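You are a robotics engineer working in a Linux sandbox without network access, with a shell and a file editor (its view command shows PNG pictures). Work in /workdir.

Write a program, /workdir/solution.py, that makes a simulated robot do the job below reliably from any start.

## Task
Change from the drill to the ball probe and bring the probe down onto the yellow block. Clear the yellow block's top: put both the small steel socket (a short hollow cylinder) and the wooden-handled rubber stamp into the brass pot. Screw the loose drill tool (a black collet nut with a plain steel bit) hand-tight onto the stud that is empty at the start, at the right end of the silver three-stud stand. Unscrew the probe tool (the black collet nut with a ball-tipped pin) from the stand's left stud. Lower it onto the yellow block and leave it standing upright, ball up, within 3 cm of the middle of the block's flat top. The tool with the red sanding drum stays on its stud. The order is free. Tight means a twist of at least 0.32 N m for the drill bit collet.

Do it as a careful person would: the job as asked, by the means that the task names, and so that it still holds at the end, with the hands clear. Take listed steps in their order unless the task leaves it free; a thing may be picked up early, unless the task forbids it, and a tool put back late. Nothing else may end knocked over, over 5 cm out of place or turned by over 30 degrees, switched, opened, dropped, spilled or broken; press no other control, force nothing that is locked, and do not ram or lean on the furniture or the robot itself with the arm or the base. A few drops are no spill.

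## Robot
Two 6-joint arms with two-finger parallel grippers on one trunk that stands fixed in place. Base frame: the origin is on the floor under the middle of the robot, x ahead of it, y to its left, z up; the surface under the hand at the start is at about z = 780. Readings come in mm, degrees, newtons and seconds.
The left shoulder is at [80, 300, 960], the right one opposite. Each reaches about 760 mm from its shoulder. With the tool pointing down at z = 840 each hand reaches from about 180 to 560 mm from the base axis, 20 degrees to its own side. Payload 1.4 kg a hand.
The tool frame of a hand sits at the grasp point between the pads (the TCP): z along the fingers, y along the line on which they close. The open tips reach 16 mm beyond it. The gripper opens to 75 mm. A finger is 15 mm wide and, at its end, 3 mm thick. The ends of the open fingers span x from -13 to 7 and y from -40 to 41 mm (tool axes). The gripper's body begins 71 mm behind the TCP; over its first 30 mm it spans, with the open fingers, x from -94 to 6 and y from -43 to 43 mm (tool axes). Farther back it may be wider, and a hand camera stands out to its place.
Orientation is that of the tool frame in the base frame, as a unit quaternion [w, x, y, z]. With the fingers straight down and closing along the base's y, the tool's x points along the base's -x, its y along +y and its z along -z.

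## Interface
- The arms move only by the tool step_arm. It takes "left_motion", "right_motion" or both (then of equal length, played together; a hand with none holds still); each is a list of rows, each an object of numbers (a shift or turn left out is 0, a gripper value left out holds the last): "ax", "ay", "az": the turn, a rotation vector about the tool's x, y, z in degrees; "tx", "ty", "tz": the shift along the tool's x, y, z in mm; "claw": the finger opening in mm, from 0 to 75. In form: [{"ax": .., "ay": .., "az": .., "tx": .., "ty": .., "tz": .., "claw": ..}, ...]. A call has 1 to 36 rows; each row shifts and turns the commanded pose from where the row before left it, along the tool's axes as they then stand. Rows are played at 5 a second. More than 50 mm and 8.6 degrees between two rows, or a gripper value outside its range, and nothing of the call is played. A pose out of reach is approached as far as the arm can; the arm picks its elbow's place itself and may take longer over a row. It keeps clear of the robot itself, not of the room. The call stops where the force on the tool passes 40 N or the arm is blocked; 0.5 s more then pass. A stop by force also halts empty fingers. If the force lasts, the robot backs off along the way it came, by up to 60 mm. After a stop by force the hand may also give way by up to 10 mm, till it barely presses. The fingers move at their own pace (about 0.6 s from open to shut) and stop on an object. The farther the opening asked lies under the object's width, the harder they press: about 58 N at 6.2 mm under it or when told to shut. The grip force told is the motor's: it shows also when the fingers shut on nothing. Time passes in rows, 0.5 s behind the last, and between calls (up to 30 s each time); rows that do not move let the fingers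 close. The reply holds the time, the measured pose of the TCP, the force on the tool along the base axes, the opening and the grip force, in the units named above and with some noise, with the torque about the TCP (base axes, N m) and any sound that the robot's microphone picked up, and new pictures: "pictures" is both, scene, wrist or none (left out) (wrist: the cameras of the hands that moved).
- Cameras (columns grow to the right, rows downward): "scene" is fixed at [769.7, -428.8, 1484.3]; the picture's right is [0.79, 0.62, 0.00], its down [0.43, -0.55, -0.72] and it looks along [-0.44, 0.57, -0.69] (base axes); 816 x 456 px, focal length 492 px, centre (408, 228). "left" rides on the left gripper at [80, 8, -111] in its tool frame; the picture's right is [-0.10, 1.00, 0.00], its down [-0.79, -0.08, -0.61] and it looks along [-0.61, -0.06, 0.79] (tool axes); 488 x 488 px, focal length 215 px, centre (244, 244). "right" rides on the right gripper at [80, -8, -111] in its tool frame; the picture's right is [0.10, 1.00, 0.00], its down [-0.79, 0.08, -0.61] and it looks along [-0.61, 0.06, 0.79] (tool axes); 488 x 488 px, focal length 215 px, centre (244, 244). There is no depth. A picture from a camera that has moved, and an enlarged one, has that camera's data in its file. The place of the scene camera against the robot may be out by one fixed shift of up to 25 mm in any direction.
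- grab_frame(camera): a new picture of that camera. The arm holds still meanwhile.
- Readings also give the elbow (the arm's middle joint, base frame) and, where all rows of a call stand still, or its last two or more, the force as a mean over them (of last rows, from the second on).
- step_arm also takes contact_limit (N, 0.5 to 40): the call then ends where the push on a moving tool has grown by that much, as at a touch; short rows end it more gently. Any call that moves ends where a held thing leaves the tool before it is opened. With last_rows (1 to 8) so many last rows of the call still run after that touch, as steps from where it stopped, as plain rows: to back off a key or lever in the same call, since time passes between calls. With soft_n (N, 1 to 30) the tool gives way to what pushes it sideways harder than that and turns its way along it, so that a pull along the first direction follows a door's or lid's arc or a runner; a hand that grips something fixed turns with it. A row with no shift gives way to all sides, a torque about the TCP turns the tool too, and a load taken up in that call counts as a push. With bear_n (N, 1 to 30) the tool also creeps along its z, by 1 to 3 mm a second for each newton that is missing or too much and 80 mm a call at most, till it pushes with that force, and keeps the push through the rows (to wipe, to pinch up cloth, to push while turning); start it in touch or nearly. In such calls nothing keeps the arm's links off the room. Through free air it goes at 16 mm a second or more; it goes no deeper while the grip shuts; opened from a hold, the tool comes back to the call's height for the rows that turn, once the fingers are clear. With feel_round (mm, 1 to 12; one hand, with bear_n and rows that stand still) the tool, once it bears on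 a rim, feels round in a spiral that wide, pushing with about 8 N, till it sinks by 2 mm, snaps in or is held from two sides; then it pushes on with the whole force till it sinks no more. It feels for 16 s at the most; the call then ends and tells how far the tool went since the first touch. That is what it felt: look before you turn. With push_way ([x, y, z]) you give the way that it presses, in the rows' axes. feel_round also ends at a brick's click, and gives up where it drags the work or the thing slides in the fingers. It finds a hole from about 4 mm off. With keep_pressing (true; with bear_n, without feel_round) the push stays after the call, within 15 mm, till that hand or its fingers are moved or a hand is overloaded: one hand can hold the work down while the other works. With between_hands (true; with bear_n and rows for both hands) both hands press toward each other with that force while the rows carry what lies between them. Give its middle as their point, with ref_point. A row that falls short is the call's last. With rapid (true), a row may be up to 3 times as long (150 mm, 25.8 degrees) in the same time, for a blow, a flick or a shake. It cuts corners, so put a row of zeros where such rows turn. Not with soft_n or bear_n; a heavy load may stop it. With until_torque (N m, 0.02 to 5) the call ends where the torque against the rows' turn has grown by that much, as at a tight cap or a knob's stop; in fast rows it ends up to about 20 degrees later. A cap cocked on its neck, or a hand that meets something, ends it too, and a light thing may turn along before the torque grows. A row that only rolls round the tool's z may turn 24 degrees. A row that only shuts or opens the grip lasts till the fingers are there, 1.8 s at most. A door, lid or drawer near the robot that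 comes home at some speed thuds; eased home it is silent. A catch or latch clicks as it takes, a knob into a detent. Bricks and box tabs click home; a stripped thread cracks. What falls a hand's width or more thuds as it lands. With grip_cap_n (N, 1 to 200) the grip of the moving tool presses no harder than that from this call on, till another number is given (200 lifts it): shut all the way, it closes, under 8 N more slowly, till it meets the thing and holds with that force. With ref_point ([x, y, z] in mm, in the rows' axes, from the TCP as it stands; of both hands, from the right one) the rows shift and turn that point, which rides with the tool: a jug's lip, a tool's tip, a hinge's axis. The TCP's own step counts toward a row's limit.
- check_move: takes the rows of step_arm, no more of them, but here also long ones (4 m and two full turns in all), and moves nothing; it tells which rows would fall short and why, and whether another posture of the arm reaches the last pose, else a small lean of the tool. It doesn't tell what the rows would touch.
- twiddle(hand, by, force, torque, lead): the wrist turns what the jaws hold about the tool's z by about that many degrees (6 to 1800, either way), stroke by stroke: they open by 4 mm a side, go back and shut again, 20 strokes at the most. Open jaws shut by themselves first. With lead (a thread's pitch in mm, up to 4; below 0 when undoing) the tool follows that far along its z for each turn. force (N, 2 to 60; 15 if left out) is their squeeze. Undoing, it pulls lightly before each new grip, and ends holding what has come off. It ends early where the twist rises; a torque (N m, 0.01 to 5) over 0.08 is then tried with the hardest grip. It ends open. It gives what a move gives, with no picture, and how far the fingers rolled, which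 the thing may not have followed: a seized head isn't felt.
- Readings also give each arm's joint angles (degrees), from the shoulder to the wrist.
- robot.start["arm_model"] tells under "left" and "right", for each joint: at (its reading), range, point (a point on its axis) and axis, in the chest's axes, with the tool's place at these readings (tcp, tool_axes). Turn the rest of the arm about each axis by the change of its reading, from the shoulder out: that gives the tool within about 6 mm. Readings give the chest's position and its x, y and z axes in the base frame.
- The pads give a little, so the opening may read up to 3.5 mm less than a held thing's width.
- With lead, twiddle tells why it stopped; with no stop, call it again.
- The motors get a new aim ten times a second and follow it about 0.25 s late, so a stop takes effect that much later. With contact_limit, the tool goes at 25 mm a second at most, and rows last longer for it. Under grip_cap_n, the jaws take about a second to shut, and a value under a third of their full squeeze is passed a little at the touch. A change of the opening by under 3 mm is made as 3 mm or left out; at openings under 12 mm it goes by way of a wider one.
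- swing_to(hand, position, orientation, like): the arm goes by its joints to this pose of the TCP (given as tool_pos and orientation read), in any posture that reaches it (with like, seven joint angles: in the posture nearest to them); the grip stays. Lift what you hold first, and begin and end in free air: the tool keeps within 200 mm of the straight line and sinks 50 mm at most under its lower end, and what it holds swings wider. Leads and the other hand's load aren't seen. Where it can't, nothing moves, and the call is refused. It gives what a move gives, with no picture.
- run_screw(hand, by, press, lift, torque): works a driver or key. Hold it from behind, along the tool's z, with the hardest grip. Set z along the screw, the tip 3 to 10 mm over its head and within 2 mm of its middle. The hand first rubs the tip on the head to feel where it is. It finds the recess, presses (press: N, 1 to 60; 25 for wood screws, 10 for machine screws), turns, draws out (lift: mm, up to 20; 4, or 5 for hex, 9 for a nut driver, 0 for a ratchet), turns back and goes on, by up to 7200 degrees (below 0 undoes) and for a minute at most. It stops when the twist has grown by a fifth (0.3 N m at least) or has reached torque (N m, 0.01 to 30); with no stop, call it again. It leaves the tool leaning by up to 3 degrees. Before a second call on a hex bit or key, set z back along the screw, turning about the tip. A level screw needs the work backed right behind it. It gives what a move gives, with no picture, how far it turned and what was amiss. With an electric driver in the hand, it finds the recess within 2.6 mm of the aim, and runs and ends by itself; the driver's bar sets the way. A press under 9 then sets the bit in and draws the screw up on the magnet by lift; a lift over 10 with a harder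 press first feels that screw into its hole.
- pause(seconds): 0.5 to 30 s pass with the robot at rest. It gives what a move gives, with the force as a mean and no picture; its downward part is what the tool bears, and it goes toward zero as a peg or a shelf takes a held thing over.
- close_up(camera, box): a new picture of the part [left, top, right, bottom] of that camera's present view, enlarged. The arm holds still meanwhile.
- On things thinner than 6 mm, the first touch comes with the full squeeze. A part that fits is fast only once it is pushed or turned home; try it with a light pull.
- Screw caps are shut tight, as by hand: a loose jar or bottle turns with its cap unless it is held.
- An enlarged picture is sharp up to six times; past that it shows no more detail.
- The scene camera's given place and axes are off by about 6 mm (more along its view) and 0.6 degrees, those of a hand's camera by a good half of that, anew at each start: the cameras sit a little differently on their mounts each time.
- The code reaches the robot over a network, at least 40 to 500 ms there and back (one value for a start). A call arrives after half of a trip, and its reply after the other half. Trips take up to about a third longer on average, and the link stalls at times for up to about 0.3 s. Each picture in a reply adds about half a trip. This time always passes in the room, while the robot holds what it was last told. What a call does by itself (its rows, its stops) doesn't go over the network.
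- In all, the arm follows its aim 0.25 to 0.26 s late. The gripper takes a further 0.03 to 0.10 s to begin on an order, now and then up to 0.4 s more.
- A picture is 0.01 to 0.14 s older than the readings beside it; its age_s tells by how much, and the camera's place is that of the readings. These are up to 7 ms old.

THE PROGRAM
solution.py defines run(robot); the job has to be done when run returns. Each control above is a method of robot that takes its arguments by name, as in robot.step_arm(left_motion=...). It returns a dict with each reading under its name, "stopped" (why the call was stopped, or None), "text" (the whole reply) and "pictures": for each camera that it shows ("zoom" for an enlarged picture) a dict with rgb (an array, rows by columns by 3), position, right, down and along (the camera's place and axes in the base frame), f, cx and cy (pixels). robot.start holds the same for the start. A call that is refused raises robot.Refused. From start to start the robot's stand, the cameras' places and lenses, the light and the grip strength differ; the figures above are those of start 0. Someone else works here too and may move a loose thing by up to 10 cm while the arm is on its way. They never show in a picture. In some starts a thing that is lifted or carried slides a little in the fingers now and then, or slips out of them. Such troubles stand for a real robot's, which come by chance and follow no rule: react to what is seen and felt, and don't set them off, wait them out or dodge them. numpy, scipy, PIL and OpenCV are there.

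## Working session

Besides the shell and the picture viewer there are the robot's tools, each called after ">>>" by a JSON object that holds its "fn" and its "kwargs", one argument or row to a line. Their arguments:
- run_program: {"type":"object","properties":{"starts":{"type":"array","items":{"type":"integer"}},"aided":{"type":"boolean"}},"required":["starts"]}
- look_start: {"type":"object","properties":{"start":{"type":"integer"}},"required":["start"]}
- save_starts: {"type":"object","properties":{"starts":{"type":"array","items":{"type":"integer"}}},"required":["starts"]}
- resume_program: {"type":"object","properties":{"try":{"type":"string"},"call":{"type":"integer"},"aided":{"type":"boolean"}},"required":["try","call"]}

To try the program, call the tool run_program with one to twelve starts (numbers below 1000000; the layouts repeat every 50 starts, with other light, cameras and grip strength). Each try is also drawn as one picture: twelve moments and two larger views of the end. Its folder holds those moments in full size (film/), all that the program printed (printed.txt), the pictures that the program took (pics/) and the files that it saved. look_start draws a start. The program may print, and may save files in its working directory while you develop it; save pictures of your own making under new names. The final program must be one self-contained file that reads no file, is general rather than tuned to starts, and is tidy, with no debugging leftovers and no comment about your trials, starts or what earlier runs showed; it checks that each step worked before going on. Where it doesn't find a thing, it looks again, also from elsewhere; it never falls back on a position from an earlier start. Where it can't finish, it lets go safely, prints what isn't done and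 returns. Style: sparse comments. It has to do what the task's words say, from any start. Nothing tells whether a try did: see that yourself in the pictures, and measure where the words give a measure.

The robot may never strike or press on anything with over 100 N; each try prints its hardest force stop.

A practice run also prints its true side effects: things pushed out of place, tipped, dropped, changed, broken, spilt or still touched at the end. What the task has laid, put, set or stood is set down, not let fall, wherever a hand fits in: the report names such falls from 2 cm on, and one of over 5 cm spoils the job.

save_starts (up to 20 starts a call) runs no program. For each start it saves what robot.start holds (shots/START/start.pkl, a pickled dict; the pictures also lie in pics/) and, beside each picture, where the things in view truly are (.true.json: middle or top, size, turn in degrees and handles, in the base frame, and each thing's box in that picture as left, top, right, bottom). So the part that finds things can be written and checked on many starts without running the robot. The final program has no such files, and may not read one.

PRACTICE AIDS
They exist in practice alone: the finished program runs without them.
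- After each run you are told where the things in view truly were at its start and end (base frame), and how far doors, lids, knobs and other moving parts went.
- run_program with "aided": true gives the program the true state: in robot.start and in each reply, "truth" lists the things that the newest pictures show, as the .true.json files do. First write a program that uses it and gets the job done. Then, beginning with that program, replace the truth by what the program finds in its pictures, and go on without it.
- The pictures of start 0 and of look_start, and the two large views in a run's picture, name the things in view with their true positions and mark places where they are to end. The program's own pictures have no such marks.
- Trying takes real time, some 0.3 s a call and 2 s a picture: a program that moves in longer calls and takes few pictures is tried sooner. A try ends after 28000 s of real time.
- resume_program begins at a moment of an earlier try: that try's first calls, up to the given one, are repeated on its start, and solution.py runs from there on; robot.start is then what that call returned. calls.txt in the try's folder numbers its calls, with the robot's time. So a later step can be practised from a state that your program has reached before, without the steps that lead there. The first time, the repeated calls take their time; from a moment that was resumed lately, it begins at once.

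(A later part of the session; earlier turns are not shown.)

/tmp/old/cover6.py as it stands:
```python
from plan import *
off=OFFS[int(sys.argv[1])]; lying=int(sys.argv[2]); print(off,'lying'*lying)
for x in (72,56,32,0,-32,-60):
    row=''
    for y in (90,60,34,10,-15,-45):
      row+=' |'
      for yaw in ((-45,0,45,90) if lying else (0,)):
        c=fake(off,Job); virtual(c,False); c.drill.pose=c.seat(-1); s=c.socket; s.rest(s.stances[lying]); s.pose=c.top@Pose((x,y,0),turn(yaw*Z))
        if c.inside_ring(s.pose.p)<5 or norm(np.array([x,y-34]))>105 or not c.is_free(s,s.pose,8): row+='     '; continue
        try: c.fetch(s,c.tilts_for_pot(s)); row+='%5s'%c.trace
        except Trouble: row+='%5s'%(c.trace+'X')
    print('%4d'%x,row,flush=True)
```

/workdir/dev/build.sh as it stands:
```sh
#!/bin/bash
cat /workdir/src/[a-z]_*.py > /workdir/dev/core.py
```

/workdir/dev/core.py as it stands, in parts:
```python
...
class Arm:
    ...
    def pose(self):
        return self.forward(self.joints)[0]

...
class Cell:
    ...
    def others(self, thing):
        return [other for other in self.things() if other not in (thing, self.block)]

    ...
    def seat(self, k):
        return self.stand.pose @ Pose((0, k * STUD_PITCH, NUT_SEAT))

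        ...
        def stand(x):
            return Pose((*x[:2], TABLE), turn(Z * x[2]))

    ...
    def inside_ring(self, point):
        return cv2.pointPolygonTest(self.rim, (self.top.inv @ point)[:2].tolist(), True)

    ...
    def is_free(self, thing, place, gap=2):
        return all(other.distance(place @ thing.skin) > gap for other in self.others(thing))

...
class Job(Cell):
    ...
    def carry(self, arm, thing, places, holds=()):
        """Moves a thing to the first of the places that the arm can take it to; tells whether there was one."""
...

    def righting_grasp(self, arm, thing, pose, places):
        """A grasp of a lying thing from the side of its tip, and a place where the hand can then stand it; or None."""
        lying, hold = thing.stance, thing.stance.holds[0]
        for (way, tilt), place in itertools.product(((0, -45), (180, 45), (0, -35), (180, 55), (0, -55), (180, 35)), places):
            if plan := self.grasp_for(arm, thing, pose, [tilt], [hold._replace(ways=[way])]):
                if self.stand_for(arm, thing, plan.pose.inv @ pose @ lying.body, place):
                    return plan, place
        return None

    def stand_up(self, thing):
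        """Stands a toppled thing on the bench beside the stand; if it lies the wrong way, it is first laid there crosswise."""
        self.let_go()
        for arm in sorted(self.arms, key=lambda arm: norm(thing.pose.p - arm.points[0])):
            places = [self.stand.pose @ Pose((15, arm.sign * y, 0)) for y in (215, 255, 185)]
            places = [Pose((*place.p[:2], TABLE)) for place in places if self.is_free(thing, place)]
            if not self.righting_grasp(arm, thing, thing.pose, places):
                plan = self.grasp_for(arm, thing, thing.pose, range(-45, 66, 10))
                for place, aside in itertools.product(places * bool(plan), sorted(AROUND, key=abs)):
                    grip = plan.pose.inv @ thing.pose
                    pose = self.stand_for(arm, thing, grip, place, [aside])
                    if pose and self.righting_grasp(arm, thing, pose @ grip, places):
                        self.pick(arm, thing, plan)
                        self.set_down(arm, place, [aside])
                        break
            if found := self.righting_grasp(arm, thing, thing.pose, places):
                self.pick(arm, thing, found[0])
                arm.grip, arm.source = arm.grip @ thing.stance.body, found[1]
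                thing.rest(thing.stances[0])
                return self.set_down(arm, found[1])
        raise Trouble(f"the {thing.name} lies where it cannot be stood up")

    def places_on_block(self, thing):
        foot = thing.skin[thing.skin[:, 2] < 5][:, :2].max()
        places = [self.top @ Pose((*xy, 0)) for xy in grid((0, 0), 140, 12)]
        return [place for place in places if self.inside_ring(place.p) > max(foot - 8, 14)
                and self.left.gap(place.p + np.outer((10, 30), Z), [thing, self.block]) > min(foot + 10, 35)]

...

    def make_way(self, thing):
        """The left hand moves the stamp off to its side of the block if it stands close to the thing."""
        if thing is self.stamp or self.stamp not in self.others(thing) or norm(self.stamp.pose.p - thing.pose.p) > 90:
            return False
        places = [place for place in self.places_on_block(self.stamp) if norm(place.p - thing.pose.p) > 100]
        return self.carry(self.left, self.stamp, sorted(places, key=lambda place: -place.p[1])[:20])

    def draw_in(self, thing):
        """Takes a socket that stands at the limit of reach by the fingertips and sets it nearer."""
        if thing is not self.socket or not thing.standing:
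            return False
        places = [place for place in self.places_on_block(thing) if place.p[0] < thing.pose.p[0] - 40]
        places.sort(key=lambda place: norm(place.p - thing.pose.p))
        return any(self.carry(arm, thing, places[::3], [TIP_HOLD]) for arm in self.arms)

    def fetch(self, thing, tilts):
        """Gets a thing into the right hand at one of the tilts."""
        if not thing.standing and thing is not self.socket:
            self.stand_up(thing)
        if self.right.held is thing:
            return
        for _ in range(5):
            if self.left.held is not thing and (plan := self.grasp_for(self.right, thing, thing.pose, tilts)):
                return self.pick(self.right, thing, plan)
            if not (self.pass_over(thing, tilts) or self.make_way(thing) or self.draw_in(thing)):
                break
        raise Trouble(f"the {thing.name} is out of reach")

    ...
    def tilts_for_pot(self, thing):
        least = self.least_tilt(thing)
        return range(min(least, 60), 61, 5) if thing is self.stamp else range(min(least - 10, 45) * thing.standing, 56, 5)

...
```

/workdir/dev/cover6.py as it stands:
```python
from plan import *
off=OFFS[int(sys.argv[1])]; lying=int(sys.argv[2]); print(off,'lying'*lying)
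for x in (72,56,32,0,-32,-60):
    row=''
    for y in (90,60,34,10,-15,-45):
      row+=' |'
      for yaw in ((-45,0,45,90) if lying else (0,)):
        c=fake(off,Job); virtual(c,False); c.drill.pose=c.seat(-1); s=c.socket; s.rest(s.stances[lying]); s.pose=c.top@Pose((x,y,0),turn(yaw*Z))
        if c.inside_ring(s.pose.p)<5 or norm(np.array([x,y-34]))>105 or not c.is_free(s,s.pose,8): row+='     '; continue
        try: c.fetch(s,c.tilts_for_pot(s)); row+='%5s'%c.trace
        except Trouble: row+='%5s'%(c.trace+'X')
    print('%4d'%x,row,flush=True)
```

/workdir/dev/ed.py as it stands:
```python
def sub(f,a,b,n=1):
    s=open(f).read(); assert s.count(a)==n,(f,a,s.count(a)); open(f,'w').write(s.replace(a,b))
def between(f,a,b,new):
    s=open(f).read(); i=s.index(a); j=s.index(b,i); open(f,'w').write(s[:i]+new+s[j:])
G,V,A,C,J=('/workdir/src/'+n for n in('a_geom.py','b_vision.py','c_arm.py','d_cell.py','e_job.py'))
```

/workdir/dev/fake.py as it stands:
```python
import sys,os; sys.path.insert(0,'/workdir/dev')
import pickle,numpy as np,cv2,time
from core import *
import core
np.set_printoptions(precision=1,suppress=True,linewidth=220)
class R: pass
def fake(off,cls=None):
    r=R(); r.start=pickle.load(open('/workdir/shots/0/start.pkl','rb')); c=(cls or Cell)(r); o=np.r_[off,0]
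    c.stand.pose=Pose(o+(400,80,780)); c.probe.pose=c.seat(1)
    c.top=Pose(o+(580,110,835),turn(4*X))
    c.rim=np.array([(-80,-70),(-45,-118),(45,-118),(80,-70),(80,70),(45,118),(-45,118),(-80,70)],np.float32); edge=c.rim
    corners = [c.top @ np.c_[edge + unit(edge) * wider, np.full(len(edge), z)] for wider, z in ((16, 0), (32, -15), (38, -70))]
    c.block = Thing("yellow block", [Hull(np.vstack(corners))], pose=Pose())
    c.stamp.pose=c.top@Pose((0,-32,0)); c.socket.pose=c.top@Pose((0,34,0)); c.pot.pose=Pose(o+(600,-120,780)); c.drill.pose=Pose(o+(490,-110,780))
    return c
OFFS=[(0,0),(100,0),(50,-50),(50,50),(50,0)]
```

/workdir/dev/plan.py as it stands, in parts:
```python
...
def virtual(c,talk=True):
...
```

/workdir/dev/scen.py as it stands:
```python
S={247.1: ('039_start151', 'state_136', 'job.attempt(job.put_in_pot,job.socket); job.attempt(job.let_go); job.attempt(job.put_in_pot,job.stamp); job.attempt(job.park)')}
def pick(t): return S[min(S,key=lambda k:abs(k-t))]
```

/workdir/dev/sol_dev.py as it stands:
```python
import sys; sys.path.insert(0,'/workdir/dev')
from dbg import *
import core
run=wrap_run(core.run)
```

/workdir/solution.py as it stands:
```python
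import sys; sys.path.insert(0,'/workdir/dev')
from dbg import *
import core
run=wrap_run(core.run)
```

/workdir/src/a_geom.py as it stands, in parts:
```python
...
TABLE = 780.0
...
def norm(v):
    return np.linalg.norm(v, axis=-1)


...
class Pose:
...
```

```bash
cd /workdir/dev; grep OFFS fake.py | head -2; mkdir -p /tmp/base; cp *.py /tmp/base/ 2>/dev/null; python - <<'E'
from ed import *
between(J,"    def make_way(self, thing):","    def draw_in(",'''    def make_way(self, thing):
        """The left hand moves the stamp from the block to the bench, out of the way to the thing."""
        if thing is self.stamp or self.stamp not in self.others(thing) or self.inside_ring(self.stamp.pose.p) < -15:
            return False
        return self.carry(self.left, self.stamp, self.places_on_bench(self.left, self.stamp))

''')
sub(J,'''            places = [self.stand.pose @ Pose((15, arm.sign * y, 0)) for y in (215, 255, 185)]
            places = [Pose((*place.p[:2], TABLE)) for place in places if self.is_free(thing, place)]
''','''            places = self.places_on_bench(arm, thing)
''')
sub(J,'''    def righting_grasp(''','''    def places_on_bench(self, arm, thing):
        """Free places beside the stand, on the arm's side."""
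        places = [self.stand.pose @ Pose((15, arm.sign * y, 0)) for y in (215, 255, 185)]
        return [Pose((*place.p[:2], TABLE)) for place in places if self.is_free(thing, place)]

    def righting_grasp(''')
sub(J,'"""Stands a toppled thing on the bench beside the stand; if','"""Stands a toppled thing on the bench; if')
E
./build.sh; (time python cover6.py 1 0) > /tmp/new.txt 2>&1 & cd /tmp/base; sed -i 's#/workdir/dev#/tmp/base#' fake.py dbg.py; (time python cover6.py 1 0) > /tmp/old.txt 2>&1; wait; cat /tmp/old.txt /tmp/new.txt
```

```text
OFFS=[(0,0),(100,0),(50,-50),(50,50),(50,0)]
(100, 0) 
  72  |      |  llr |  llr | lllr |   lX |     
  56  |   lr |  llr | lllr | lllr | lllr | lllr
  32  |   lr |   lr |   lr |   lr |      |     
   0  |   lr |   lr |   lr |      |      |     
 -32  |   lr |   lr |   lr |   lr |      |     
 -60  |      |   lr |   lr |   lr |    r |    r

real	1m34.920s
user	1m33.829s
sys	0m0.195s
(100, 0) 
  72  |      | lllr | lllr | lllr |   lX |     
  56  |   lr | lllr | lllr | lllr | lllr | lllr
  32  |   lr |   lr |   lr |   lr |      |     
   0  |   lr |   lr |   lr |      |      |     
 -32  |   lr |   lr |   lr |   lr |      |     
 -60  |      |   lr |   lr |   lr |    r |    r

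real	1m39.120s
user	1m37.982s
sys	0m0.154s
```

```bash
cd /workdir/dev; cat > t14.py <<'E'
from plan import *
for off in OFFS:
    c=fake(off,Job); virtual(c,True); c.drill.pose=c.seat(-1); print(off)
    print(' way',c.make_way(c.socket)); c.socket.pose=None
    c.fetch(c.stamp,c.tilts_for_pot(c.stamp)); print(c.trace)
E
python t14.py; ls ../runs/042_start211/state*; cat mk.py; cat sol_res.py
```

```text
(0, 0)
  pick stamp left tilt 35 J3 60 (62, 31.5)
  set [415. 295. 780.] lean 0 tilt 35 head -1 [  0.8   6.3 135.7   3.   90.   -0. ]
 way True
  pick stamp right tilt 60 J3 53 (62, 31.5)
lr
(100, 0)
  pick stamp left tilt 55 J3 57 (62, 31.5)
  set [515. 295. 780.] lean 0 tilt 55 head -1 [  0.6  20.6 132.6 -28.1  90.   -0. ]
 way True
  pick stamp left tilt 45 J3 122 (62, 31.5)
  set [632.   38.2 830. ] lean 0 tilt 43 head -37 [ 24.   57.4  47.   33.3  83.8 -11.5]
  pick stamp right tilt 55 J3 61 (62, 31.5)
llr
(50, -50)
  pick stamp left tilt 50 J3 60 (62, 31.5)
  set [465. 245. 780.] lean 0 tilt 50 head -8 [  7.8  12.5 139.1 -21.6  90.   -0. ]
 way True
  pick stamp right tilt 55 J3 54 (62, 31.5)
lr
(50, 50)
  pick stamp left tilt 40 J3 57 (62, 31.5)
  set [465. 345. 780.] lean 0 tilt 40 head 6 [ -6.3  14.3 128.8  -3.1  90.   -0. ]
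 way True
  pick stamp left tilt 35 J3 123 (62, 31.5)
  set [582.   88.2 830. ] lean 0 tilt 34 head -22 [23.8 46.6 62.3 37.6 94.  -0.7]
  pick stamp right tilt 50 J3 61 (62, 31.5)
llr
(50, 0)
  pick stamp left tilt 45 J3 60 (62, 31.5)
  set [465. 295. 780.] lean 0 tilt 45 head -1 [  0.7  12.5 134.9 -12.3  90.   -0. ]
 way True
  pick stamp left tilt 40 J3 129 (62, 31.5)
  set [582.   38.2 830. ] lean 0 tilt 38 head -27 [28.2 47.7 62.6 31.5 93.8 -1. ]
  pick stamp right tilt 40 J3 53 (62, 31.5)
llr
../runs/042_start211/state_023.pkl
../runs/042_start211/state_132.pkl
../runs/042_start211/state_136.pkl
../runs/042_start211/state_145.pkl
../runs/042_start211/state_156.pkl
../runs/042_start211/state_167.pkl
../runs/042_start211/state_171.pkl
../runs/042_start211/state_172.pkl
../runs/042_start211/state_173.pkl
../runs/042_start211/state_174.pkl
../runs/042_start211/state_175.pkl
../runs/042_start211/state_186.pkl
../runs/042_start211/state_199.pkl
../runs/042_start211/state_202.pkl
../runs/042_start211/state_232.pkl
../runs/042_start211/state_235.pkl
../runs/042_start211/state_238.pkl
../runs/042_start211/state_377.pkl
../runs/042_start211/state_389.pkl
../runs/042_start211/state_395.pkl
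../runs/042_start211/state_410.pkl
../runs/042_start211/state_422.pkl
../runs/042_start211/state_425.pkl
../runs/042_start211/state_435.pkl
../runs/042_start211/state_447.pkl
../runs/042_start211/state_450.pkl
../runs/042_start211/state_477.pkl
../runs/042_start211/state_480.pkl
../runs/042_start211/state_484.pkl
../runs/042_start211/state_485.pkl
"usage: mk.py RUN:CALL[:code] ... -> scen.py"
import sys,pickle
FULL="[print(job.attempt(*s),job.attempt(job.let_go)) for s in ([job.put_in_pot,job.socket],[job.put_in_pot,job.stamp])]; job.attempt(job.park)"
S={}
for a in sys.argv[1:]:
    run,n,*code=a.split(':',2); start,calls=pickle.load(open(f'/workdir/runs/{run}/calls.pkl','rb')); t=[r['time_s'] for _,_,r in calls[:int(n)] if 'time_s' in r][-1]
    S[t]=(run,f'state_{int(n):03d}',code[0] if code else FULL); print(run,n,t)
open('/workdir/dev/scen.py','w').write(f'S={S!r}\ndef pick(t): return S[min(S,key=lambda k:abs(k-t))]\n')
import sys; sys.path.insert(0,'/workdir/dev')
from dbg import *
import core, scen
def body(robot):
    run,state,code=scen.pick(robot.start['time_s'])
    job=restore(run,state,robot); exec(code,dict(globals(),job=job))
run=wrap_run(body)
```

```bash
cd /workdir/dev; python - <<'E'
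from ed import *
between(J,"    def make_way(self, thing):","    def draw_in(",'''    def make_way(self, thing):
        """The left hand moves the stamp away from the thing: to its own side of the block at first, then to the bench."""
        stamp = self.stamp
        if thing is stamp or stamp not in self.others(thing) or self.inside_ring(stamp.pose.p) < -15:
            return False
        close = norm(stamp.pose.p - thing.pose.p) < 90
        places = [place for place in self.places_on_block(stamp) if close and norm(place.p - thing.pose.p) > 110]
        places.sort(key=lambda place: -place.p[1])
        return self.carry(self.left, stamp, places[:20] + self.places_on_bench(self.left, stamp))

''')
sub(J,"        for _ in range(5):\n            if self.left.held is not thing","        for _ in range(6):\n            if self.left.held is not thing")
E
./build.sh; python mk.py 042_start211:136 042_start120:116; cp sol_res.py ../solution.py
```

```text
042_start211 136 263.7
042_start120 116 248.2
```

>>> {"fn": "resume_program", "kwargs": {
  "try": "042_start211",
  "call": 136
}}

```text
start 211: the program ran to its end; ended at 553 s after 213 calls; force stops 0; side effects: none; picture: runs/043_start211/film.png
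truly, at the start (base frame, mm): socket middle [680.0, 144.0, 852.0], turned -90.0 degrees; brass oil pot middle [700.0, -120.0, 820.0], turned -90.0 degrees; rubber stamp middle [680.0, 78.0, 872.0], turned -90.0 degrees; right collet stud middle [500.0, -5.0, 809.0], turned -90.0 degrees; left collet stud middle [500.0, 165.0, 809.0], turned -90.0 degrees; ball probe collet middle [500.0, 165.0, 853.0], turned -90.0 degrees; yellow block top top [680.0, 110.0, 835.0], turned 0.0 degrees; sanding block middle [480.0, 480.0, 795.0], turned -80.0 degrees; sanding drum collet middle [500.0, 80.0, 853.0], turned -90.0 degrees; drill bit collet middle [590.0, -110.0, 817.0], turned -90.0 degrees; small yellow block middle [678.0, 110.0, 813.0], turned 0.0 degrees; sponge middle [480.0, 630.0, 796.0]; index card middle [610.0, 640.0, 781.0], turned -95.0 degrees
truly, at the end (base frame, mm): brass oil pot middle [705.0, -123.0, 820.0], turned -88.0 degrees; rubber stamp middle [693.0, -129.0, 842.0], turned -162.0 degrees; right collet stud middle [500.0, -5.0, 809.0], turned -90.0 degrees; left collet stud middle [500.0, 165.0, 809.0], turned -90.0 degrees; ball probe collet middle [500.0, 165.0, 853.0], turned -90.0 degrees; yellow block top top [680.0, 110.0, 835.0], turned 0.0 degrees; sanding block middle [480.0, 480.0, 795.0], turned -80.0 degrees; sanding drum collet middle [500.0, 80.0, 853.0], turned -90.0 degrees; sponge middle [480.0, 630.0, 796.0]; drill bit collet middle [500.0, -5.0, 853.0], turned -10.0 degrees
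None None
None None
```

```bash
cd /workdir; grep -E "^X" runs/043_start211/log.txt | cut -c1-150
```

```text
X> put_in_pot socket
X> search brass pot
X> search socket
X> pass_over socket
X> carry socket
X> carry stamp
X> pick stamp
X> set_down
X< feel [11.5 12.5]
X> release 16 46.7
X> pass_over socket
X> carry socket
X> carry stamp
X> pick stamp
X> set_down
X< feel [18.5 13.5]
X> release 16 46.7
X> pass_over socket
X> carry socket
X> carry socket
X> pick socket
X> set_down
X< feel [14.4 13.6]
X> release 16 35.5
X> pass_over socket
X> carry socket
X> pick socket
X> set_down
X< feel [12.6 15.4]
X> release 16 41.0
X> pick socket
X> socket_release
X< socket_release [ 9.6  2.8 67.7] tilt 53 low 39 2.7s
X> socket_release
X< socket_release [12.7  6.8 67.7] tilt 56 low 42 3.0s
X> socket_release
X< socket_release [10.   3.  67.7] tilt 56 low 42 3.0s
X> release 5 110
X> search brass pot
X> search socket
X> let_go
X> put_in_pot stamp
X> search brass pot
X> search stamp
X> pass_over stamp
X> carry stamp
X> pick stamp
X> set_down
X< feel [11.2 20.8]
X> release 16 46.7
X> pick stamp
X> stamp_release
X< stamp_release [-6.5 -1.5 81.1] tilt 55 low 15 0.2s
X> stamp_release
X< stamp_release [-6.  -1.6 81.4] tilt 54 low 18 0.1s
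X> stamp_release
X< stamp_release [-5.3 -1.4 81.5] tilt 54 low 18 0.1s
X< feel [15.8 12.2]
X> release 10 110
X> search brass pot
X> search stamp
X> let_go
```

>>> {"fn": "resume_program", "kwargs": {
  "try": "042_start120",
  "call": 116
}}

```text
start 120: the program ran to its end; ended at 344 s after 59 calls; force stops 0; side effects: none; picture: runs/044_start120/film.png
truly, at the start (base frame, mm): socket middle [580.0, 144.0, 852.0], turned -90.0 degrees; brass oil pot middle [600.0, -120.0, 820.0], turned -90.0 degrees; rubber stamp middle [580.0, 78.0, 872.0], turned -90.0 degrees; right collet stud middle [400.0, -5.0, 809.0], turned -90.0 degrees; left collet stud middle [400.0, 165.0, 809.0], turned -90.0 degrees; ball probe collet middle [400.0, 165.0, 853.0], turned -90.0 degrees; yellow block top top [580.0, 110.0, 835.0], turned 0.0 degrees; sanding block middle [380.0, 480.0, 795.0], turned -80.0 degrees; sanding drum collet middle [400.0, 80.0, 853.0], turned -90.0 degrees; drill bit collet middle [490.0, -110.0, 817.0], turned -90.0 degrees; small yellow block middle [578.0, 110.0, 813.0], turned 0.0 degrees; sponge middle [380.0, 630.0, 796.0]; index card middle [510.0, 640.0, 781.0], turned -95.0 degrees; molded cover middle [680.0, 570.0, 797.0], turned -86.0 degrees; scrap tin middle [800.0, 350.0, 818.0], turned -90.0 degrees
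truly, at the end (base frame, mm): brass oil pot middle [606.0, -117.0, 820.0], turned -89.0 degrees; rubber stamp middle [607.0, -118.0, 851.0], turned -108.0 degrees; right collet stud middle [400.0, -5.0, 809.0], turned -90.0 degrees; left collet stud middle [400.0, 165.0, 809.0], turned -90.0 degrees; ball probe collet middle [400.0, 165.0, 853.0], turned -90.0 degrees; yellow block top top [580.0, 110.0, 835.0], turned 0.0 degrees; sanding block middle [380.0, 480.0, 795.0], turned -80.0 degrees; sanding drum collet middle [400.0, 80.0, 853.0], turned -90.0 degrees; sponge middle [380.0, 630.0, 796.0]; drill bit collet middle [400.0, -5.0, 853.0], turned -10.0 degrees; index card middle [510.0, 640.0, 781.0], turned -95.0 degrees; small yellow block middle [578.0, 110.0, 813.0], turned 0.0 degrees
None None
None None
```

```bash
cd /workdir; for s in 119 201 216; do grep -B2 -m1 "^X! pick" runs/042_start$s/log.txt | head -2 | cut -c1-140; done; cp dev/sol_dev.py solution.py; cp -r src src_045; cp dev/core.py dev/core_045.py
```

```text
#121 close_up {'camera': 'left', 'box': [168, 102, 298, 232]}
   detect[32] socket [661.7 141.5 831.3] [ 4.6 -0.6  0. ] share 0.30 0.6s
#144 close_up {'camera': 'right', 'box': [188, 100, 316, 228]}
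   detect[37] socket [651.8  10.3 829.3] [  4.8   0.7 -35.8] share 0.88 0.5s
#155 close_up {'camera': 'right', 'box': [180, 95, 311, 227]}
   detect[37] socket [647.9  12.8 829.1] [  4.7   0.2 -24.1] share 0.85 0.6s
```

>>> {"fn": "run_program", "kwargs": {
  "starts": [250,251,252,253,254,255,256,257,258,260,261,265]
}}

```text
start 250: the program ran to its end; ended at 582 s after 362 calls; force stops 0; side effects: none; picture: runs/045_start250/film.png
truly, at the start (base frame, mm): socket middle [580.0, 144.0, 852.0], turned -90.0 degrees; brass oil pot middle [600.0, -120.0, 820.0], turned -90.0 degrees; rubber stamp middle [580.0, 78.0, 872.0], turned -90.0 degrees; right collet stud middle [400.0, -5.0, 809.0], turned -90.0 degrees; left collet stud middle [400.0, 165.0, 809.0], turned -90.0 degrees; ball probe collet middle [400.0, 165.0, 853.0], turned -90.0 degrees; yellow block top top [580.0, 110.0, 835.0], turned 0.0 degrees; sanding block middle [380.0, 480.0, 795.0], turned -80.0 degrees; sanding drum collet middle [400.0, 80.0, 853.0], turned -90.0 degrees; drill bit collet middle [490.0, -110.0, 817.0], turned -90.0 degrees; small yellow block middle [578.0, 110.0, 813.0], turned 0.0 degrees; sponge middle [380.0, 630.0, 796.0]; index card middle [510.0, 640.0, 781.0], turned -95.0 degrees; molded cover middle [680.0, 570.0, 797.0], turned -86.0 degrees; scrap tin middle [800.0, 350.0, 818.0], turned -90.0 degrees
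truly, at the end (base frame, mm): socket middle [625.0, -115.0, 798.0], turned -102.0 degrees; brass oil pot middle [603.0, -121.0, 820.0], turned -88.0 degrees; rubber stamp middle [590.0, -123.0, 842.0], turned -110.0 degrees; right collet stud middle [400.0, -5.0, 809.0], turned -90.0 degrees; left collet stud middle [400.0, 165.0, 809.0], turned -90.0 degrees; ball probe collet middle [586.0, 111.0, 873.0], turned -87.0 degrees; yellow block top top [580.0, 110.0, 835.0], turned 0.0 degrees; sanding block middle [380.0, 480.0, 795.0], turned -80.0 degrees; sanding drum collet middle [400.0, 80.0, 853.0], turned -90.0 degrees; sponge middle [380.0, 630.0, 796.0]; drill bit collet middle [400.0, -5.0, 853.0], turned -13.0 degrees; index card middle [510.0, 640.0, 781.0], turned -95.0 degrees; small yellow block middle [578.0, 110.0, 813.0], turned 0.0 degrees

start 251: the program ran to its end; ended at 640 s after 422 calls; force stops 0; side effects: none; picture: runs/045_start251/film.png
truly, at the start (base frame, mm): socket middle [680.0, 144.0, 852.0], turned -90.0 degrees; brass oil pot middle [700.0, -120.0, 820.0], turned -90.0 degrees; rubber stamp middle [680.0, 78.0, 872.0], turned -90.0 degrees; right collet stud middle [500.0, -5.0, 809.0], turned -90.0 degrees; left collet stud middle [500.0, 165.0, 809.0], turned -90.0 degrees; ball probe collet middle [500.0, 165.0, 853.0], turned -90.0 degrees; yellow block top top [680.0, 110.0, 835.0], turned 0.0 degrees; sanding block middle [480.0, 480.0, 795.0], turned -80.0 degrees; sanding drum collet middle [500.0, 80.0, 853.0], turned -90.0 degrees; drill bit collet middle [590.0, -110.0, 817.0], turned -90.0 degrees; small yellow block middle [678.0, 110.0, 813.0], turned 0.0 degrees; sponge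 middle [480.0, 630.0, 796.0]; index card middle [610.0, 640.0, 781.0], turned -95.0 degrees
truly, at the end (base frame, mm): socket middle [731.0, -109.0, 798.0], turned -127.0 degrees; brass oil pot middle [709.0, -120.0, 820.0], turned -88.0 degrees; rubber stamp middle [697.0, -125.0, 841.0], turned -161.0 degrees; right collet stud middle [500.0, -5.0, 809.0], turned -90.0 degrees; left collet stud middle [500.0, 165.0, 809.0], turned -90.0 degrees; ball probe collet middle [690.0, 107.0, 873.0], turned -64.0 degrees; yellow block top top [680.0, 110.0, 835.0], turned 0.0 degrees; sanding block middle [480.0, 480.0, 795.0], turned -80.0 degrees; sponge middle [480.0, 630.0, 796.0]; sanding drum collet middle [500.0, 80.0, 853.0], turned -90.0 degrees; drill bit collet middle [500.0, -5.0, 853.0], turned -6.0 degrees

start 252: the program ran to its end; ended at 546 s after 346 calls; force stops 0; side effects: none; picture: runs/045_start252/film.png
truly, at the start (base frame, mm): socket middle [630.0, 94.0, 852.0], turned -90.0 degrees; brass oil pot middle [650.0, -170.0, 820.0], turned -90.0 degrees; rubber stamp middle [630.0, 28.0, 872.0], turned -90.0 degrees; right collet stud middle [450.0, -55.0, 809.0], turned -90.0 degrees; left collet stud middle [450.0, 115.0, 809.0], turned -90.0 degrees; ball probe collet middle [450.0, 115.0, 853.0], turned -90.0 degrees; yellow block top top [630.0, 60.0, 835.0], turned 0.0 degrees; sanding block middle [430.0, 430.0, 795.0], turned -80.0 degrees; drill bit collet middle [540.0, -160.0, 817.0], turned -90.0 degrees; sanding drum collet middle [450.0, 30.0, 853.0], turned -90.0 degrees; sponge middle [430.0, 580.0, 796.0]; small yellow block middle [628.0, 60.0, 813.0], turned 0.0 degrees; index card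 middle [560.0, 590.0, 781.0], turned -95.0 degrees; molded cover middle [730.0, 520.0, 797.0], turned -86.0 degrees; plastic offcut middle [825.0, 300.0, 786.0], turned -90.0 degrees; marker pen middle [400.0, 730.0, 789.0], turned -85.0 degrees
truly, at the end (base frame, mm): socket middle [665.0, -165.0, 798.0], turned -107.0 degrees; brass oil pot middle [653.0, -172.0, 820.0], turned -89.0 degrees; rubber stamp middle [640.0, -177.0, 846.0], turned -108.0 degrees; right collet stud middle [450.0, -55.0, 809.0], turned -90.0 degrees; left collet stud middle [450.0, 115.0, 809.0], turned -90.0 degrees; ball probe collet middle [638.0, 58.0, 873.0], turned -97.0 degrees; yellow block top top [630.0, 60.0, 835.0], turned 0.0 degrees; sanding block middle [430.0, 430.0, 795.0], turned -80.0 degrees; sponge middle [430.0, 580.0, 796.0]; drill bit collet middle [450.0, -55.0, 853.0], turned -15.0 degrees; sanding drum collet middle [450.0, 30.0, 853.0], turned -90.0 degrees; index card middle [560.0, 590.0, 781.0], turned -95.0 degrees; marker pen middle [400.0, 730.0, 789.0], turned -85.0 degrees

start 253: the program ran to its end; ended at 796 s after 408 calls; force stops 0; side effects: none; picture: runs/045_start253/film.png
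truly, at the start (base frame, mm): socket middle [630.0, 194.0, 852.0], turned -90.0 degrees; brass oil pot middle [650.0, -70.0, 820.0], turned -90.0 degrees; rubber stamp middle [630.0, 128.0, 872.0], turned -90.0 degrees; right collet stud middle [450.0, 45.0, 809.0], turned -90.0 degrees; left collet stud middle [450.0, 215.0, 809.0], turned -90.0 degrees; ball probe collet middle [450.0, 215.0, 853.0], turned -90.0 degrees; yellow block top top [630.0, 160.0, 835.0], turned 0.0 degrees; sanding drum collet middle [450.0, 130.0, 853.0], turned -90.0 degrees; sanding block middle [430.0, 530.0, 795.0], turned -80.0 degrees; small yellow block middle [628.0, 160.0, 813.0], turned 0.0 degrees; drill bit collet middle [540.0, -60.0, 817.0], turned -90.0 degrees; sponge middle [430.0, 680.0, 796.0]; index card middle [560.0, 690.0, 781.0], turned -95.0 degrees
truly, at the end (base frame, mm): socket middle [671.0, -64.0, 798.0], turned -144.0 degrees; brass oil pot middle [653.0, -70.0, 820.0], turned -89.0 degrees; rubber stamp middle [639.0, -73.0, 844.0], turned -111.0 degrees; right collet stud middle [450.0, 45.0, 809.0], turned -90.0 degrees; left collet stud middle [450.0, 215.0, 809.0], turned -90.0 degrees; ball probe collet middle [635.0, 159.0, 873.0], turned -100.0 degrees; yellow block top top [630.0, 160.0, 835.0], turned 0.0 degrees; sanding block middle [430.0, 530.0, 795.0], turned -80.0 degrees; sanding drum collet middle [450.0, 130.0, 853.0], turned -90.0 degrees; drill bit collet middle [450.0, 45.0, 853.0], turned -17.0 degrees; sponge middle [430.0, 680.0, 796.0]; small yellow block middle [628.0, 160.0, 813.0], turned 0.0 degrees

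start 254: the program ran to its end; ended at 679 s after 374 calls; force stops 0; side effects: none; picture: runs/045_start254/film.png
truly, at the start (base frame, mm): socket middle [630.0, 144.0, 852.0], turned -90.0 degrees; brass oil pot middle [650.0, -120.0, 820.0], turned -90.0 degrees; rubber stamp middle [630.0, 78.0, 872.0], turned -90.0 degrees; right collet stud middle [450.0, -5.0, 809.0], turned -90.0 degrees; left collet stud middle [450.0, 165.0, 809.0], turned -90.0 degrees; ball probe collet middle [450.0, 165.0, 853.0], turned -90.0 degrees; yellow block top top [630.0, 110.0, 835.0], turned 0.0 degrees; sanding block middle [430.0, 480.0, 795.0], turned -80.0 degrees; sanding drum collet middle [450.0, 80.0, 853.0], turned -90.0 degrees; drill bit collet middle [540.0, -110.0, 817.0], turned -90.0 degrees; small yellow block middle [628.0, 110.0, 813.0], turned 0.0 degrees; sponge middle [430.0, 630.0, 796.0]; index card middle [560.0, 640.0, 781.0], turned -95.0 degrees; molded cover middle [730.0, 570.0, 797.0], turned -86.0 degrees
truly, at the end (base frame, mm): socket middle [680.0, -108.0, 798.0], turned -112.0 degrees; brass oil pot middle [659.0, -120.0, 820.0], turned -90.0 degrees; rubber stamp middle [647.0, -126.0, 841.0], turned -105.0 degrees; right collet stud middle [450.0, -5.0, 809.0], turned -90.0 degrees; left collet stud middle [450.0, 165.0, 809.0], turned -90.0 degrees; ball probe collet middle [636.0, 110.0, 873.0], turned -113.0 degrees; yellow block top top [630.0, 110.0, 835.0], turned 0.0 degrees; sanding block middle [430.0, 480.0, 795.0], turned -80.0 degrees; sponge middle [430.0, 630.0, 796.0]; sanding drum collet middle [450.0, 80.0, 853.0], turned -90.0 degrees; drill bit collet middle [450.0, -5.0, 853.0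], turned -13.0 degrees; index card middle [560.0, 640.0, 781.0], turned -95.0 degrees

start 255: the program ran to its end; ended at 694 s after 360 calls; force stops 0; side effects: none; picture: runs/045_start255/film.png
truly, at the start (base frame, mm): socket middle [580.0, 144.0, 852.0], turned -90.0 degrees; brass oil pot middle [600.0, -120.0, 820.0], turned -90.0 degrees; rubber stamp middle [580.0, 78.0, 872.0], turned -90.0 degrees; right collet stud middle [400.0, -5.0, 809.0], turned -90.0 degrees; left collet stud middle [400.0, 165.0, 809.0], turned -90.0 degrees; ball probe collet middle [400.0, 165.0, 853.0], turned -90.0 degrees; yellow block top top [580.0, 110.0, 835.0], turned 0.0 degrees; sanding block middle [380.0, 480.0, 795.0], turned -80.0 degrees; sanding drum collet middle [400.0, 80.0, 853.0], turned -90.0 degrees; drill bit collet middle [490.0, -110.0, 817.0], turned -90.0 degrees; small yellow block middle [578.0, 110.0, 813.0], turned 0.0 degrees; sponge middle [380.0, 630.0, 796.0]; index card middle [510.0, 640.0, 781.0], turned -95.0 degrees; molded cover middle [680.0, 570.0, 797.0], turned -86.0 degrees; scrap tin middle [800.0, 350.0, 818.0], turned -90.0 degrees
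truly, at the end (base frame, mm): socket middle [619.0, -117.0, 798.0], turned -114.0 degrees; brass oil pot middle [609.0, -121.0, 820.0], turned -92.0 degrees; rubber stamp middle [605.0, -123.0, 850.0], turned -107.0 degrees; right collet stud middle [400.0, -5.0, 809.0], turned -90.0 degrees; left collet stud middle [400.0, 165.0, 809.0], turned -90.0 degrees; ball probe collet middle [585.0, 111.0, 873.0], turned -84.0 degrees; yellow block top top [580.0, 110.0, 835.0], turned 0.0 degrees; sanding block middle [380.0, 480.0, 795.0], turned -80.0 degrees; sanding drum collet middle [400.0, 80.0, 853.0], turned -90.0 degrees; sponge middle [380.0, 630.0, 796.0]; drill bit collet middle [400.0, -5.0, 853.0], turned -9.0 degrees; index card middle [510.0, 640.0, 781.0], turned -95.0 degrees; small yellow block middle [578.0, 110.0, 813.0], turned 0.0 degrees

start 256: the program ran to its end; ended at 634 s after 410 calls; force stops 0; side effects: none; picture: runs/045_start256/film.png
truly, at the start (base frame, mm): socket middle [680.0, 144.0, 852.0], turned -90.0 degrees; brass oil pot middle [700.0, -120.0, 820.0], turned -90.0 degrees; rubber stamp middle [680.0, 78.0, 872.0], turned -90.0 degrees; right collet stud middle [500.0, -5.0, 809.0], turned -90.0 degrees; left collet stud middle [500.0, 165.0, 809.0], turned -90.0 degrees; ball probe collet middle [500.0, 165.0, 853.0], turned -90.0 degrees; yellow block top top [680.0, 110.0, 835.0], turned 0.0 degrees; sanding block middle [480.0, 480.0, 795.0], turned -80.0 degrees; sanding drum collet middle [500.0, 80.0, 853.0], turned -90.0 degrees; drill bit collet middle [590.0, -110.0, 817.0], turned -90.0 degrees; small yellow block middle [678.0, 110.0, 813.0], turned 0.0 degrees; sponge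 middle [480.0, 630.0, 796.0]; index card middle [610.0, 640.0, 781.0], turned -95.0 degrees
truly, at the end (base frame, mm): socket middle [730.0, -116.0, 798.0], turned -119.0 degrees; brass oil pot middle [707.0, -121.0, 820.0], turned -88.0 degrees; rubber stamp middle [694.0, -123.0, 842.0], turned -135.0 degrees; right collet stud middle [500.0, -5.0, 809.0], turned -90.0 degrees; left collet stud middle [500.0, 165.0, 809.0], turned -90.0 degrees; ball probe collet middle [686.0, 110.0, 873.0], turned -113.0 degrees; yellow block top top [680.0, 110.0, 835.0], turned 0.0 degrees; sanding block middle [480.0, 480.0, 795.0], turned -80.0 degrees; sponge middle [480.0, 630.0, 796.0]; sanding drum collet middle [500.0, 80.0, 853.0], turned -90.0 degrees; drill bit collet middle [500.0, -5.0, 853.0], turned -7.0 degrees

start 257: the program ran to its end; ended at 1030 s after 707 calls; force stops 0; side effects: none; picture: runs/045_start257/film.png
truly, at the start (base frame, mm): socket middle [630.0, 94.0, 852.0], turned -90.0 degrees; brass oil pot middle [650.0, -170.0, 820.0], turned -90.0 degrees; rubber stamp middle [630.0, 28.0, 872.0], turned -90.0 degrees; right collet stud middle [450.0, -55.0, 809.0], turned -90.0 degrees; left collet stud middle [450.0, 115.0, 809.0], turned -90.0 degrees; ball probe collet middle [450.0, 115.0, 853.0], turned -90.0 degrees; yellow block top top [630.0, 60.0, 835.0], turned 0.0 degrees; sanding block middle [430.0, 430.0, 795.0], turned -80.0 degrees; drill bit collet middle [540.0, -160.0, 817.0], turned -90.0 degrees; sanding drum collet middle [450.0, 30.0, 853.0], turned -90.0 degrees; sponge middle [430.0, 580.0, 796.0]; small yellow block middle [628.0, 60.0, 813.0], turned 0.0 degrees; index card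 middle [560.0, 590.0, 781.0], turned -95.0 degrees; molded cover middle [730.0, 520.0, 797.0], turned -86.0 degrees
truly, at the end (base frame, mm): socket middle [661.0, -164.0, 798.0], turned -101.0 degrees; brass oil pot middle [654.0, -169.0, 820.0], turned -89.0 degrees; rubber stamp middle [652.0, -173.0, 851.0], turned -107.0 degrees; right collet stud middle [450.0, -55.0, 809.0], turned -90.0 degrees; left collet stud middle [450.0, 115.0, 809.0], turned -90.0 degrees; ball probe collet middle [640.0, 61.0, 873.0], turned -55.0 degrees; yellow block top top [630.0, 60.0, 835.0], turned 0.0 degrees; drill bit collet middle [450.0, -55.0, 853.0], turned -11.0 degrees; sanding drum collet middle [450.0, 30.0, 853.0], turned -90.0 degrees
Not done: put the socket into the pot (the socket was not found).

start 258: the program ran to its end; ended at 663 s after 429 calls; force stops 0; side effects: none; picture: runs/045_start258/film.png
truly, at the start (base frame, mm): socket middle [630.0, 194.0, 852.0], turned -90.0 degrees; brass oil pot middle [650.0, -70.0, 820.0], turned -90.0 degrees; rubber stamp middle [630.0, 128.0, 872.0], turned -90.0 degrees; right collet stud middle [450.0, 45.0, 809.0], turned -90.0 degrees; left collet stud middle [450.0, 215.0, 809.0], turned -90.0 degrees; ball probe collet middle [450.0, 215.0, 853.0], turned -90.0 degrees; yellow block top top [630.0, 160.0, 835.0], turned 0.0 degrees; sanding drum collet middle [450.0, 130.0, 853.0], turned -90.0 degrees; sanding block middle [430.0, 530.0, 795.0], turned -80.0 degrees; small yellow block middle [628.0, 160.0, 813.0], turned 0.0 degrees; drill bit collet middle [540.0, -60.0, 817.0], turned -90.0 degrees; sponge middle [430.0, 680.0, 796.0]; index card middle [560.0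, 690.0, 781.0], turned -95.0 degrees
truly, at the end (base frame, mm): brass oil pot middle [654.0, -70.0, 820.0], turned -87.0 degrees; rubber stamp middle [640.0, -73.0, 844.0], turned -139.0 degrees; right collet stud middle [450.0, 45.0, 809.0], turned -90.0 degrees; left collet stud middle [450.0, 215.0, 809.0], turned -90.0 degrees; ball probe collet middle [636.0, 159.0, 873.0], turned -74.0 degrees; yellow block top top [630.0, 160.0, 835.0], turned 0.0 degrees; sanding block middle [430.0, 530.0, 795.0], turned -80.0 degrees; sanding drum collet middle [450.0, 130.0, 853.0], turned -90.0 degrees; sponge middle [430.0, 680.0, 796.0]; drill bit collet middle [450.0, 45.0, 853.0], turned -16.0 degrees; small yellow block middle [628.0, 160.0, 813.0], turned 0.0 degrees

start 260: the program ran to its end; ended at 613 s after 367 calls; force stops 0; side effects: none; picture: runs/045_start260/film.png
truly, at the start (base frame, mm): socket middle [580.0, 144.0, 852.0], turned -90.0 degrees; brass oil pot middle [600.0, -120.0, 820.0], turned -90.0 degrees; rubber stamp middle [580.0, 78.0, 872.0], turned -90.0 degrees; right collet stud middle [400.0, -5.0, 809.0], turned -90.0 degrees; left collet stud middle [400.0, 165.0, 809.0], turned -90.0 degrees; ball probe collet middle [400.0, 165.0, 853.0], turned -90.0 degrees; yellow block top top [580.0, 110.0, 835.0], turned 0.0 degrees; sanding block middle [380.0, 480.0, 795.0], turned -80.0 degrees; sanding drum collet middle [400.0, 80.0, 853.0], turned -90.0 degrees; drill bit collet middle [490.0, -110.0, 817.0], turned -90.0 degrees; small yellow block middle [578.0, 110.0, 813.0], turned 0.0 degrees; sponge middle [380.0, 630.0, 796.0]; index card middle [510.0, 640.0, 781.0], turned -95.0 degrees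; plastic offcut middle [775.0, 350.0, 786.0], turned -90.0 degrees; molded cover middle [680.0, 570.0, 797.0], turned -86.0 degrees; scrap tin middle [800.0, 350.0, 818.0], turned -90.0 degrees
truly, at the end (base frame, mm): socket middle [629.0, -117.0, 798.0], turned -106.0 degrees; brass oil pot middle [606.0, -121.0, 820.0], turned -89.0 degrees; rubber stamp middle [593.0, -124.0, 842.0], turned -113.0 degrees; right collet stud middle [400.0, -5.0, 809.0], turned -90.0 degrees; left collet stud middle [400.0, 165.0, 809.0], turned -90.0 degrees; ball probe collet middle [580.0, 109.0, 873.0], turned -74.0 degrees; yellow block top top [580.0, 110.0, 835.0], turned 0.0 degrees; sanding block middle [380.0, 480.0, 795.0], turned -80.0 degrees; sanding drum collet middle [400.0, 80.0, 853.0], turned -90.0 degrees; sponge middle [380.0, 630.0, 796.0]; index card middle [510.0, 640.0, 781.0], turned -95.0 degrees; drill bit collet middle [400.0, -5.0, 853.0], turned -15.0 degrees; small yellow block middle [578.0, 110.0, 813.0], turned 0.0 degrees

start 261: the program ran to its end; ended at 676 s after 413 calls; force stops 0; side effects: none; picture: runs/045_start261/film.png
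truly, at the start (base frame, mm): socket middle [680.0, 144.0, 852.0], turned -90.0 degrees; brass oil pot middle [700.0, -120.0, 820.0], turned -90.0 degrees; rubber stamp middle [680.0, 78.0, 872.0], turned -90.0 degrees; right collet stud middle [500.0, -5.0, 809.0], turned -90.0 degrees; left collet stud middle [500.0, 165.0, 809.0], turned -90.0 degrees; ball probe collet middle [500.0, 165.0, 853.0], turned -90.0 degrees; yellow block top top [680.0, 110.0, 835.0], turned 0.0 degrees; sanding block middle [480.0, 480.0, 795.0], turned -80.0 degrees; sanding drum collet middle [500.0, 80.0, 853.0], turned -90.0 degrees; drill bit collet middle [590.0, -110.0, 817.0], turned -90.0 degrees; small yellow block middle [678.0, 110.0, 813.0], turned 0.0 degrees; sponge middle [480.0, 630.0, 796.0]; index card middle [610.0, 640.0, 781.0], turned -95.0 degrees
truly, at the end (base frame, mm): socket middle [726.0, -113.0, 798.0], turned -133.0 degrees; brass oil pot middle [703.0, -119.0, 820.0], turned -89.0 degrees; rubber stamp middle [690.0, -123.0, 841.0], turned -133.0 degrees; right collet stud middle [500.0, -5.0, 809.0], turned -90.0 degrees; left collet stud middle [500.0, 165.0, 809.0], turned -90.0 degrees; ball probe collet middle [693.0, 111.0, 873.0], turned -94.0 degrees; yellow block top top [680.0, 110.0, 835.0], turned 0.0 degrees; sanding block middle [480.0, 480.0, 795.0], turned -80.0 degrees; sanding drum collet middle [500.0, 80.0, 853.0], turned -90.0 degrees; sponge middle [480.0, 630.0, 796.0]; drill bit collet middle [500.0, -5.0, 853.0], turned -12.0 degrees

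start 265: the program ran to its end; ended at 612 s after 331 calls; force stops 0; side effects: none; picture: runs/045_start265/film.png
truly, at the start (base frame, mm): socket middle [580.0, 144.0, 852.0], turned -90.0 degrees; brass oil pot middle [600.0, -120.0, 820.0], turned -90.0 degrees; rubber stamp middle [580.0, 78.0, 872.0], turned -90.0 degrees; right collet stud middle [400.0, -5.0, 809.0], turned -90.0 degrees; left collet stud middle [400.0, 165.0, 809.0], turned -90.0 degrees; ball probe collet middle [400.0, 165.0, 853.0], turned -90.0 degrees; yellow block top top [580.0, 110.0, 835.0], turned 0.0 degrees; sanding block middle [380.0, 480.0, 795.0], turned -80.0 degrees; sanding drum collet middle [400.0, 80.0, 853.0], turned -90.0 degrees; drill bit collet middle [490.0, -110.0, 817.0], turned -90.0 degrees; small yellow block middle [578.0, 110.0, 813.0], turned 0.0 degrees; sponge middle [380.0, 630.0, 796.0]; index card middle [510.0, 640.0, 781.0], turned -95.0 degrees; molded cover middle [680.0, 570.0, 797.0], turned -86.0 degrees; scrap tin middle [800.0, 350.0, 818.0], turned -90.0 degrees
truly, at the end (base frame, mm): socket middle [620.0, -107.0, 792.0], turned -42.0 degrees; brass oil pot middle [608.0, -119.0, 820.0], turned -89.0 degrees; rubber stamp middle [607.0, -120.0, 843.0], turned -107.0 degrees; right collet stud middle [400.0, -5.0, 809.0], turned -90.0 degrees; left collet stud middle [400.0, 165.0, 809.0], turned -90.0 degrees; ball probe collet middle [581.0, 111.0, 873.0], turned -75.0 degrees; yellow block top top [580.0, 110.0, 835.0], turned 0.0 degrees; sanding block middle [380.0, 480.0, 795.0], turned -80.0 degrees; sanding drum collet middle [400.0, 80.0, 853.0], turned -90.0 degrees; sponge middle [380.0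, 630.0, 796.0]; drill bit collet middle [400.0, -5.0, 853.0], turned -13.0 degrees; small yellow block middle [578.0, 110.0, 813.0], turned 0.0 degrees
```

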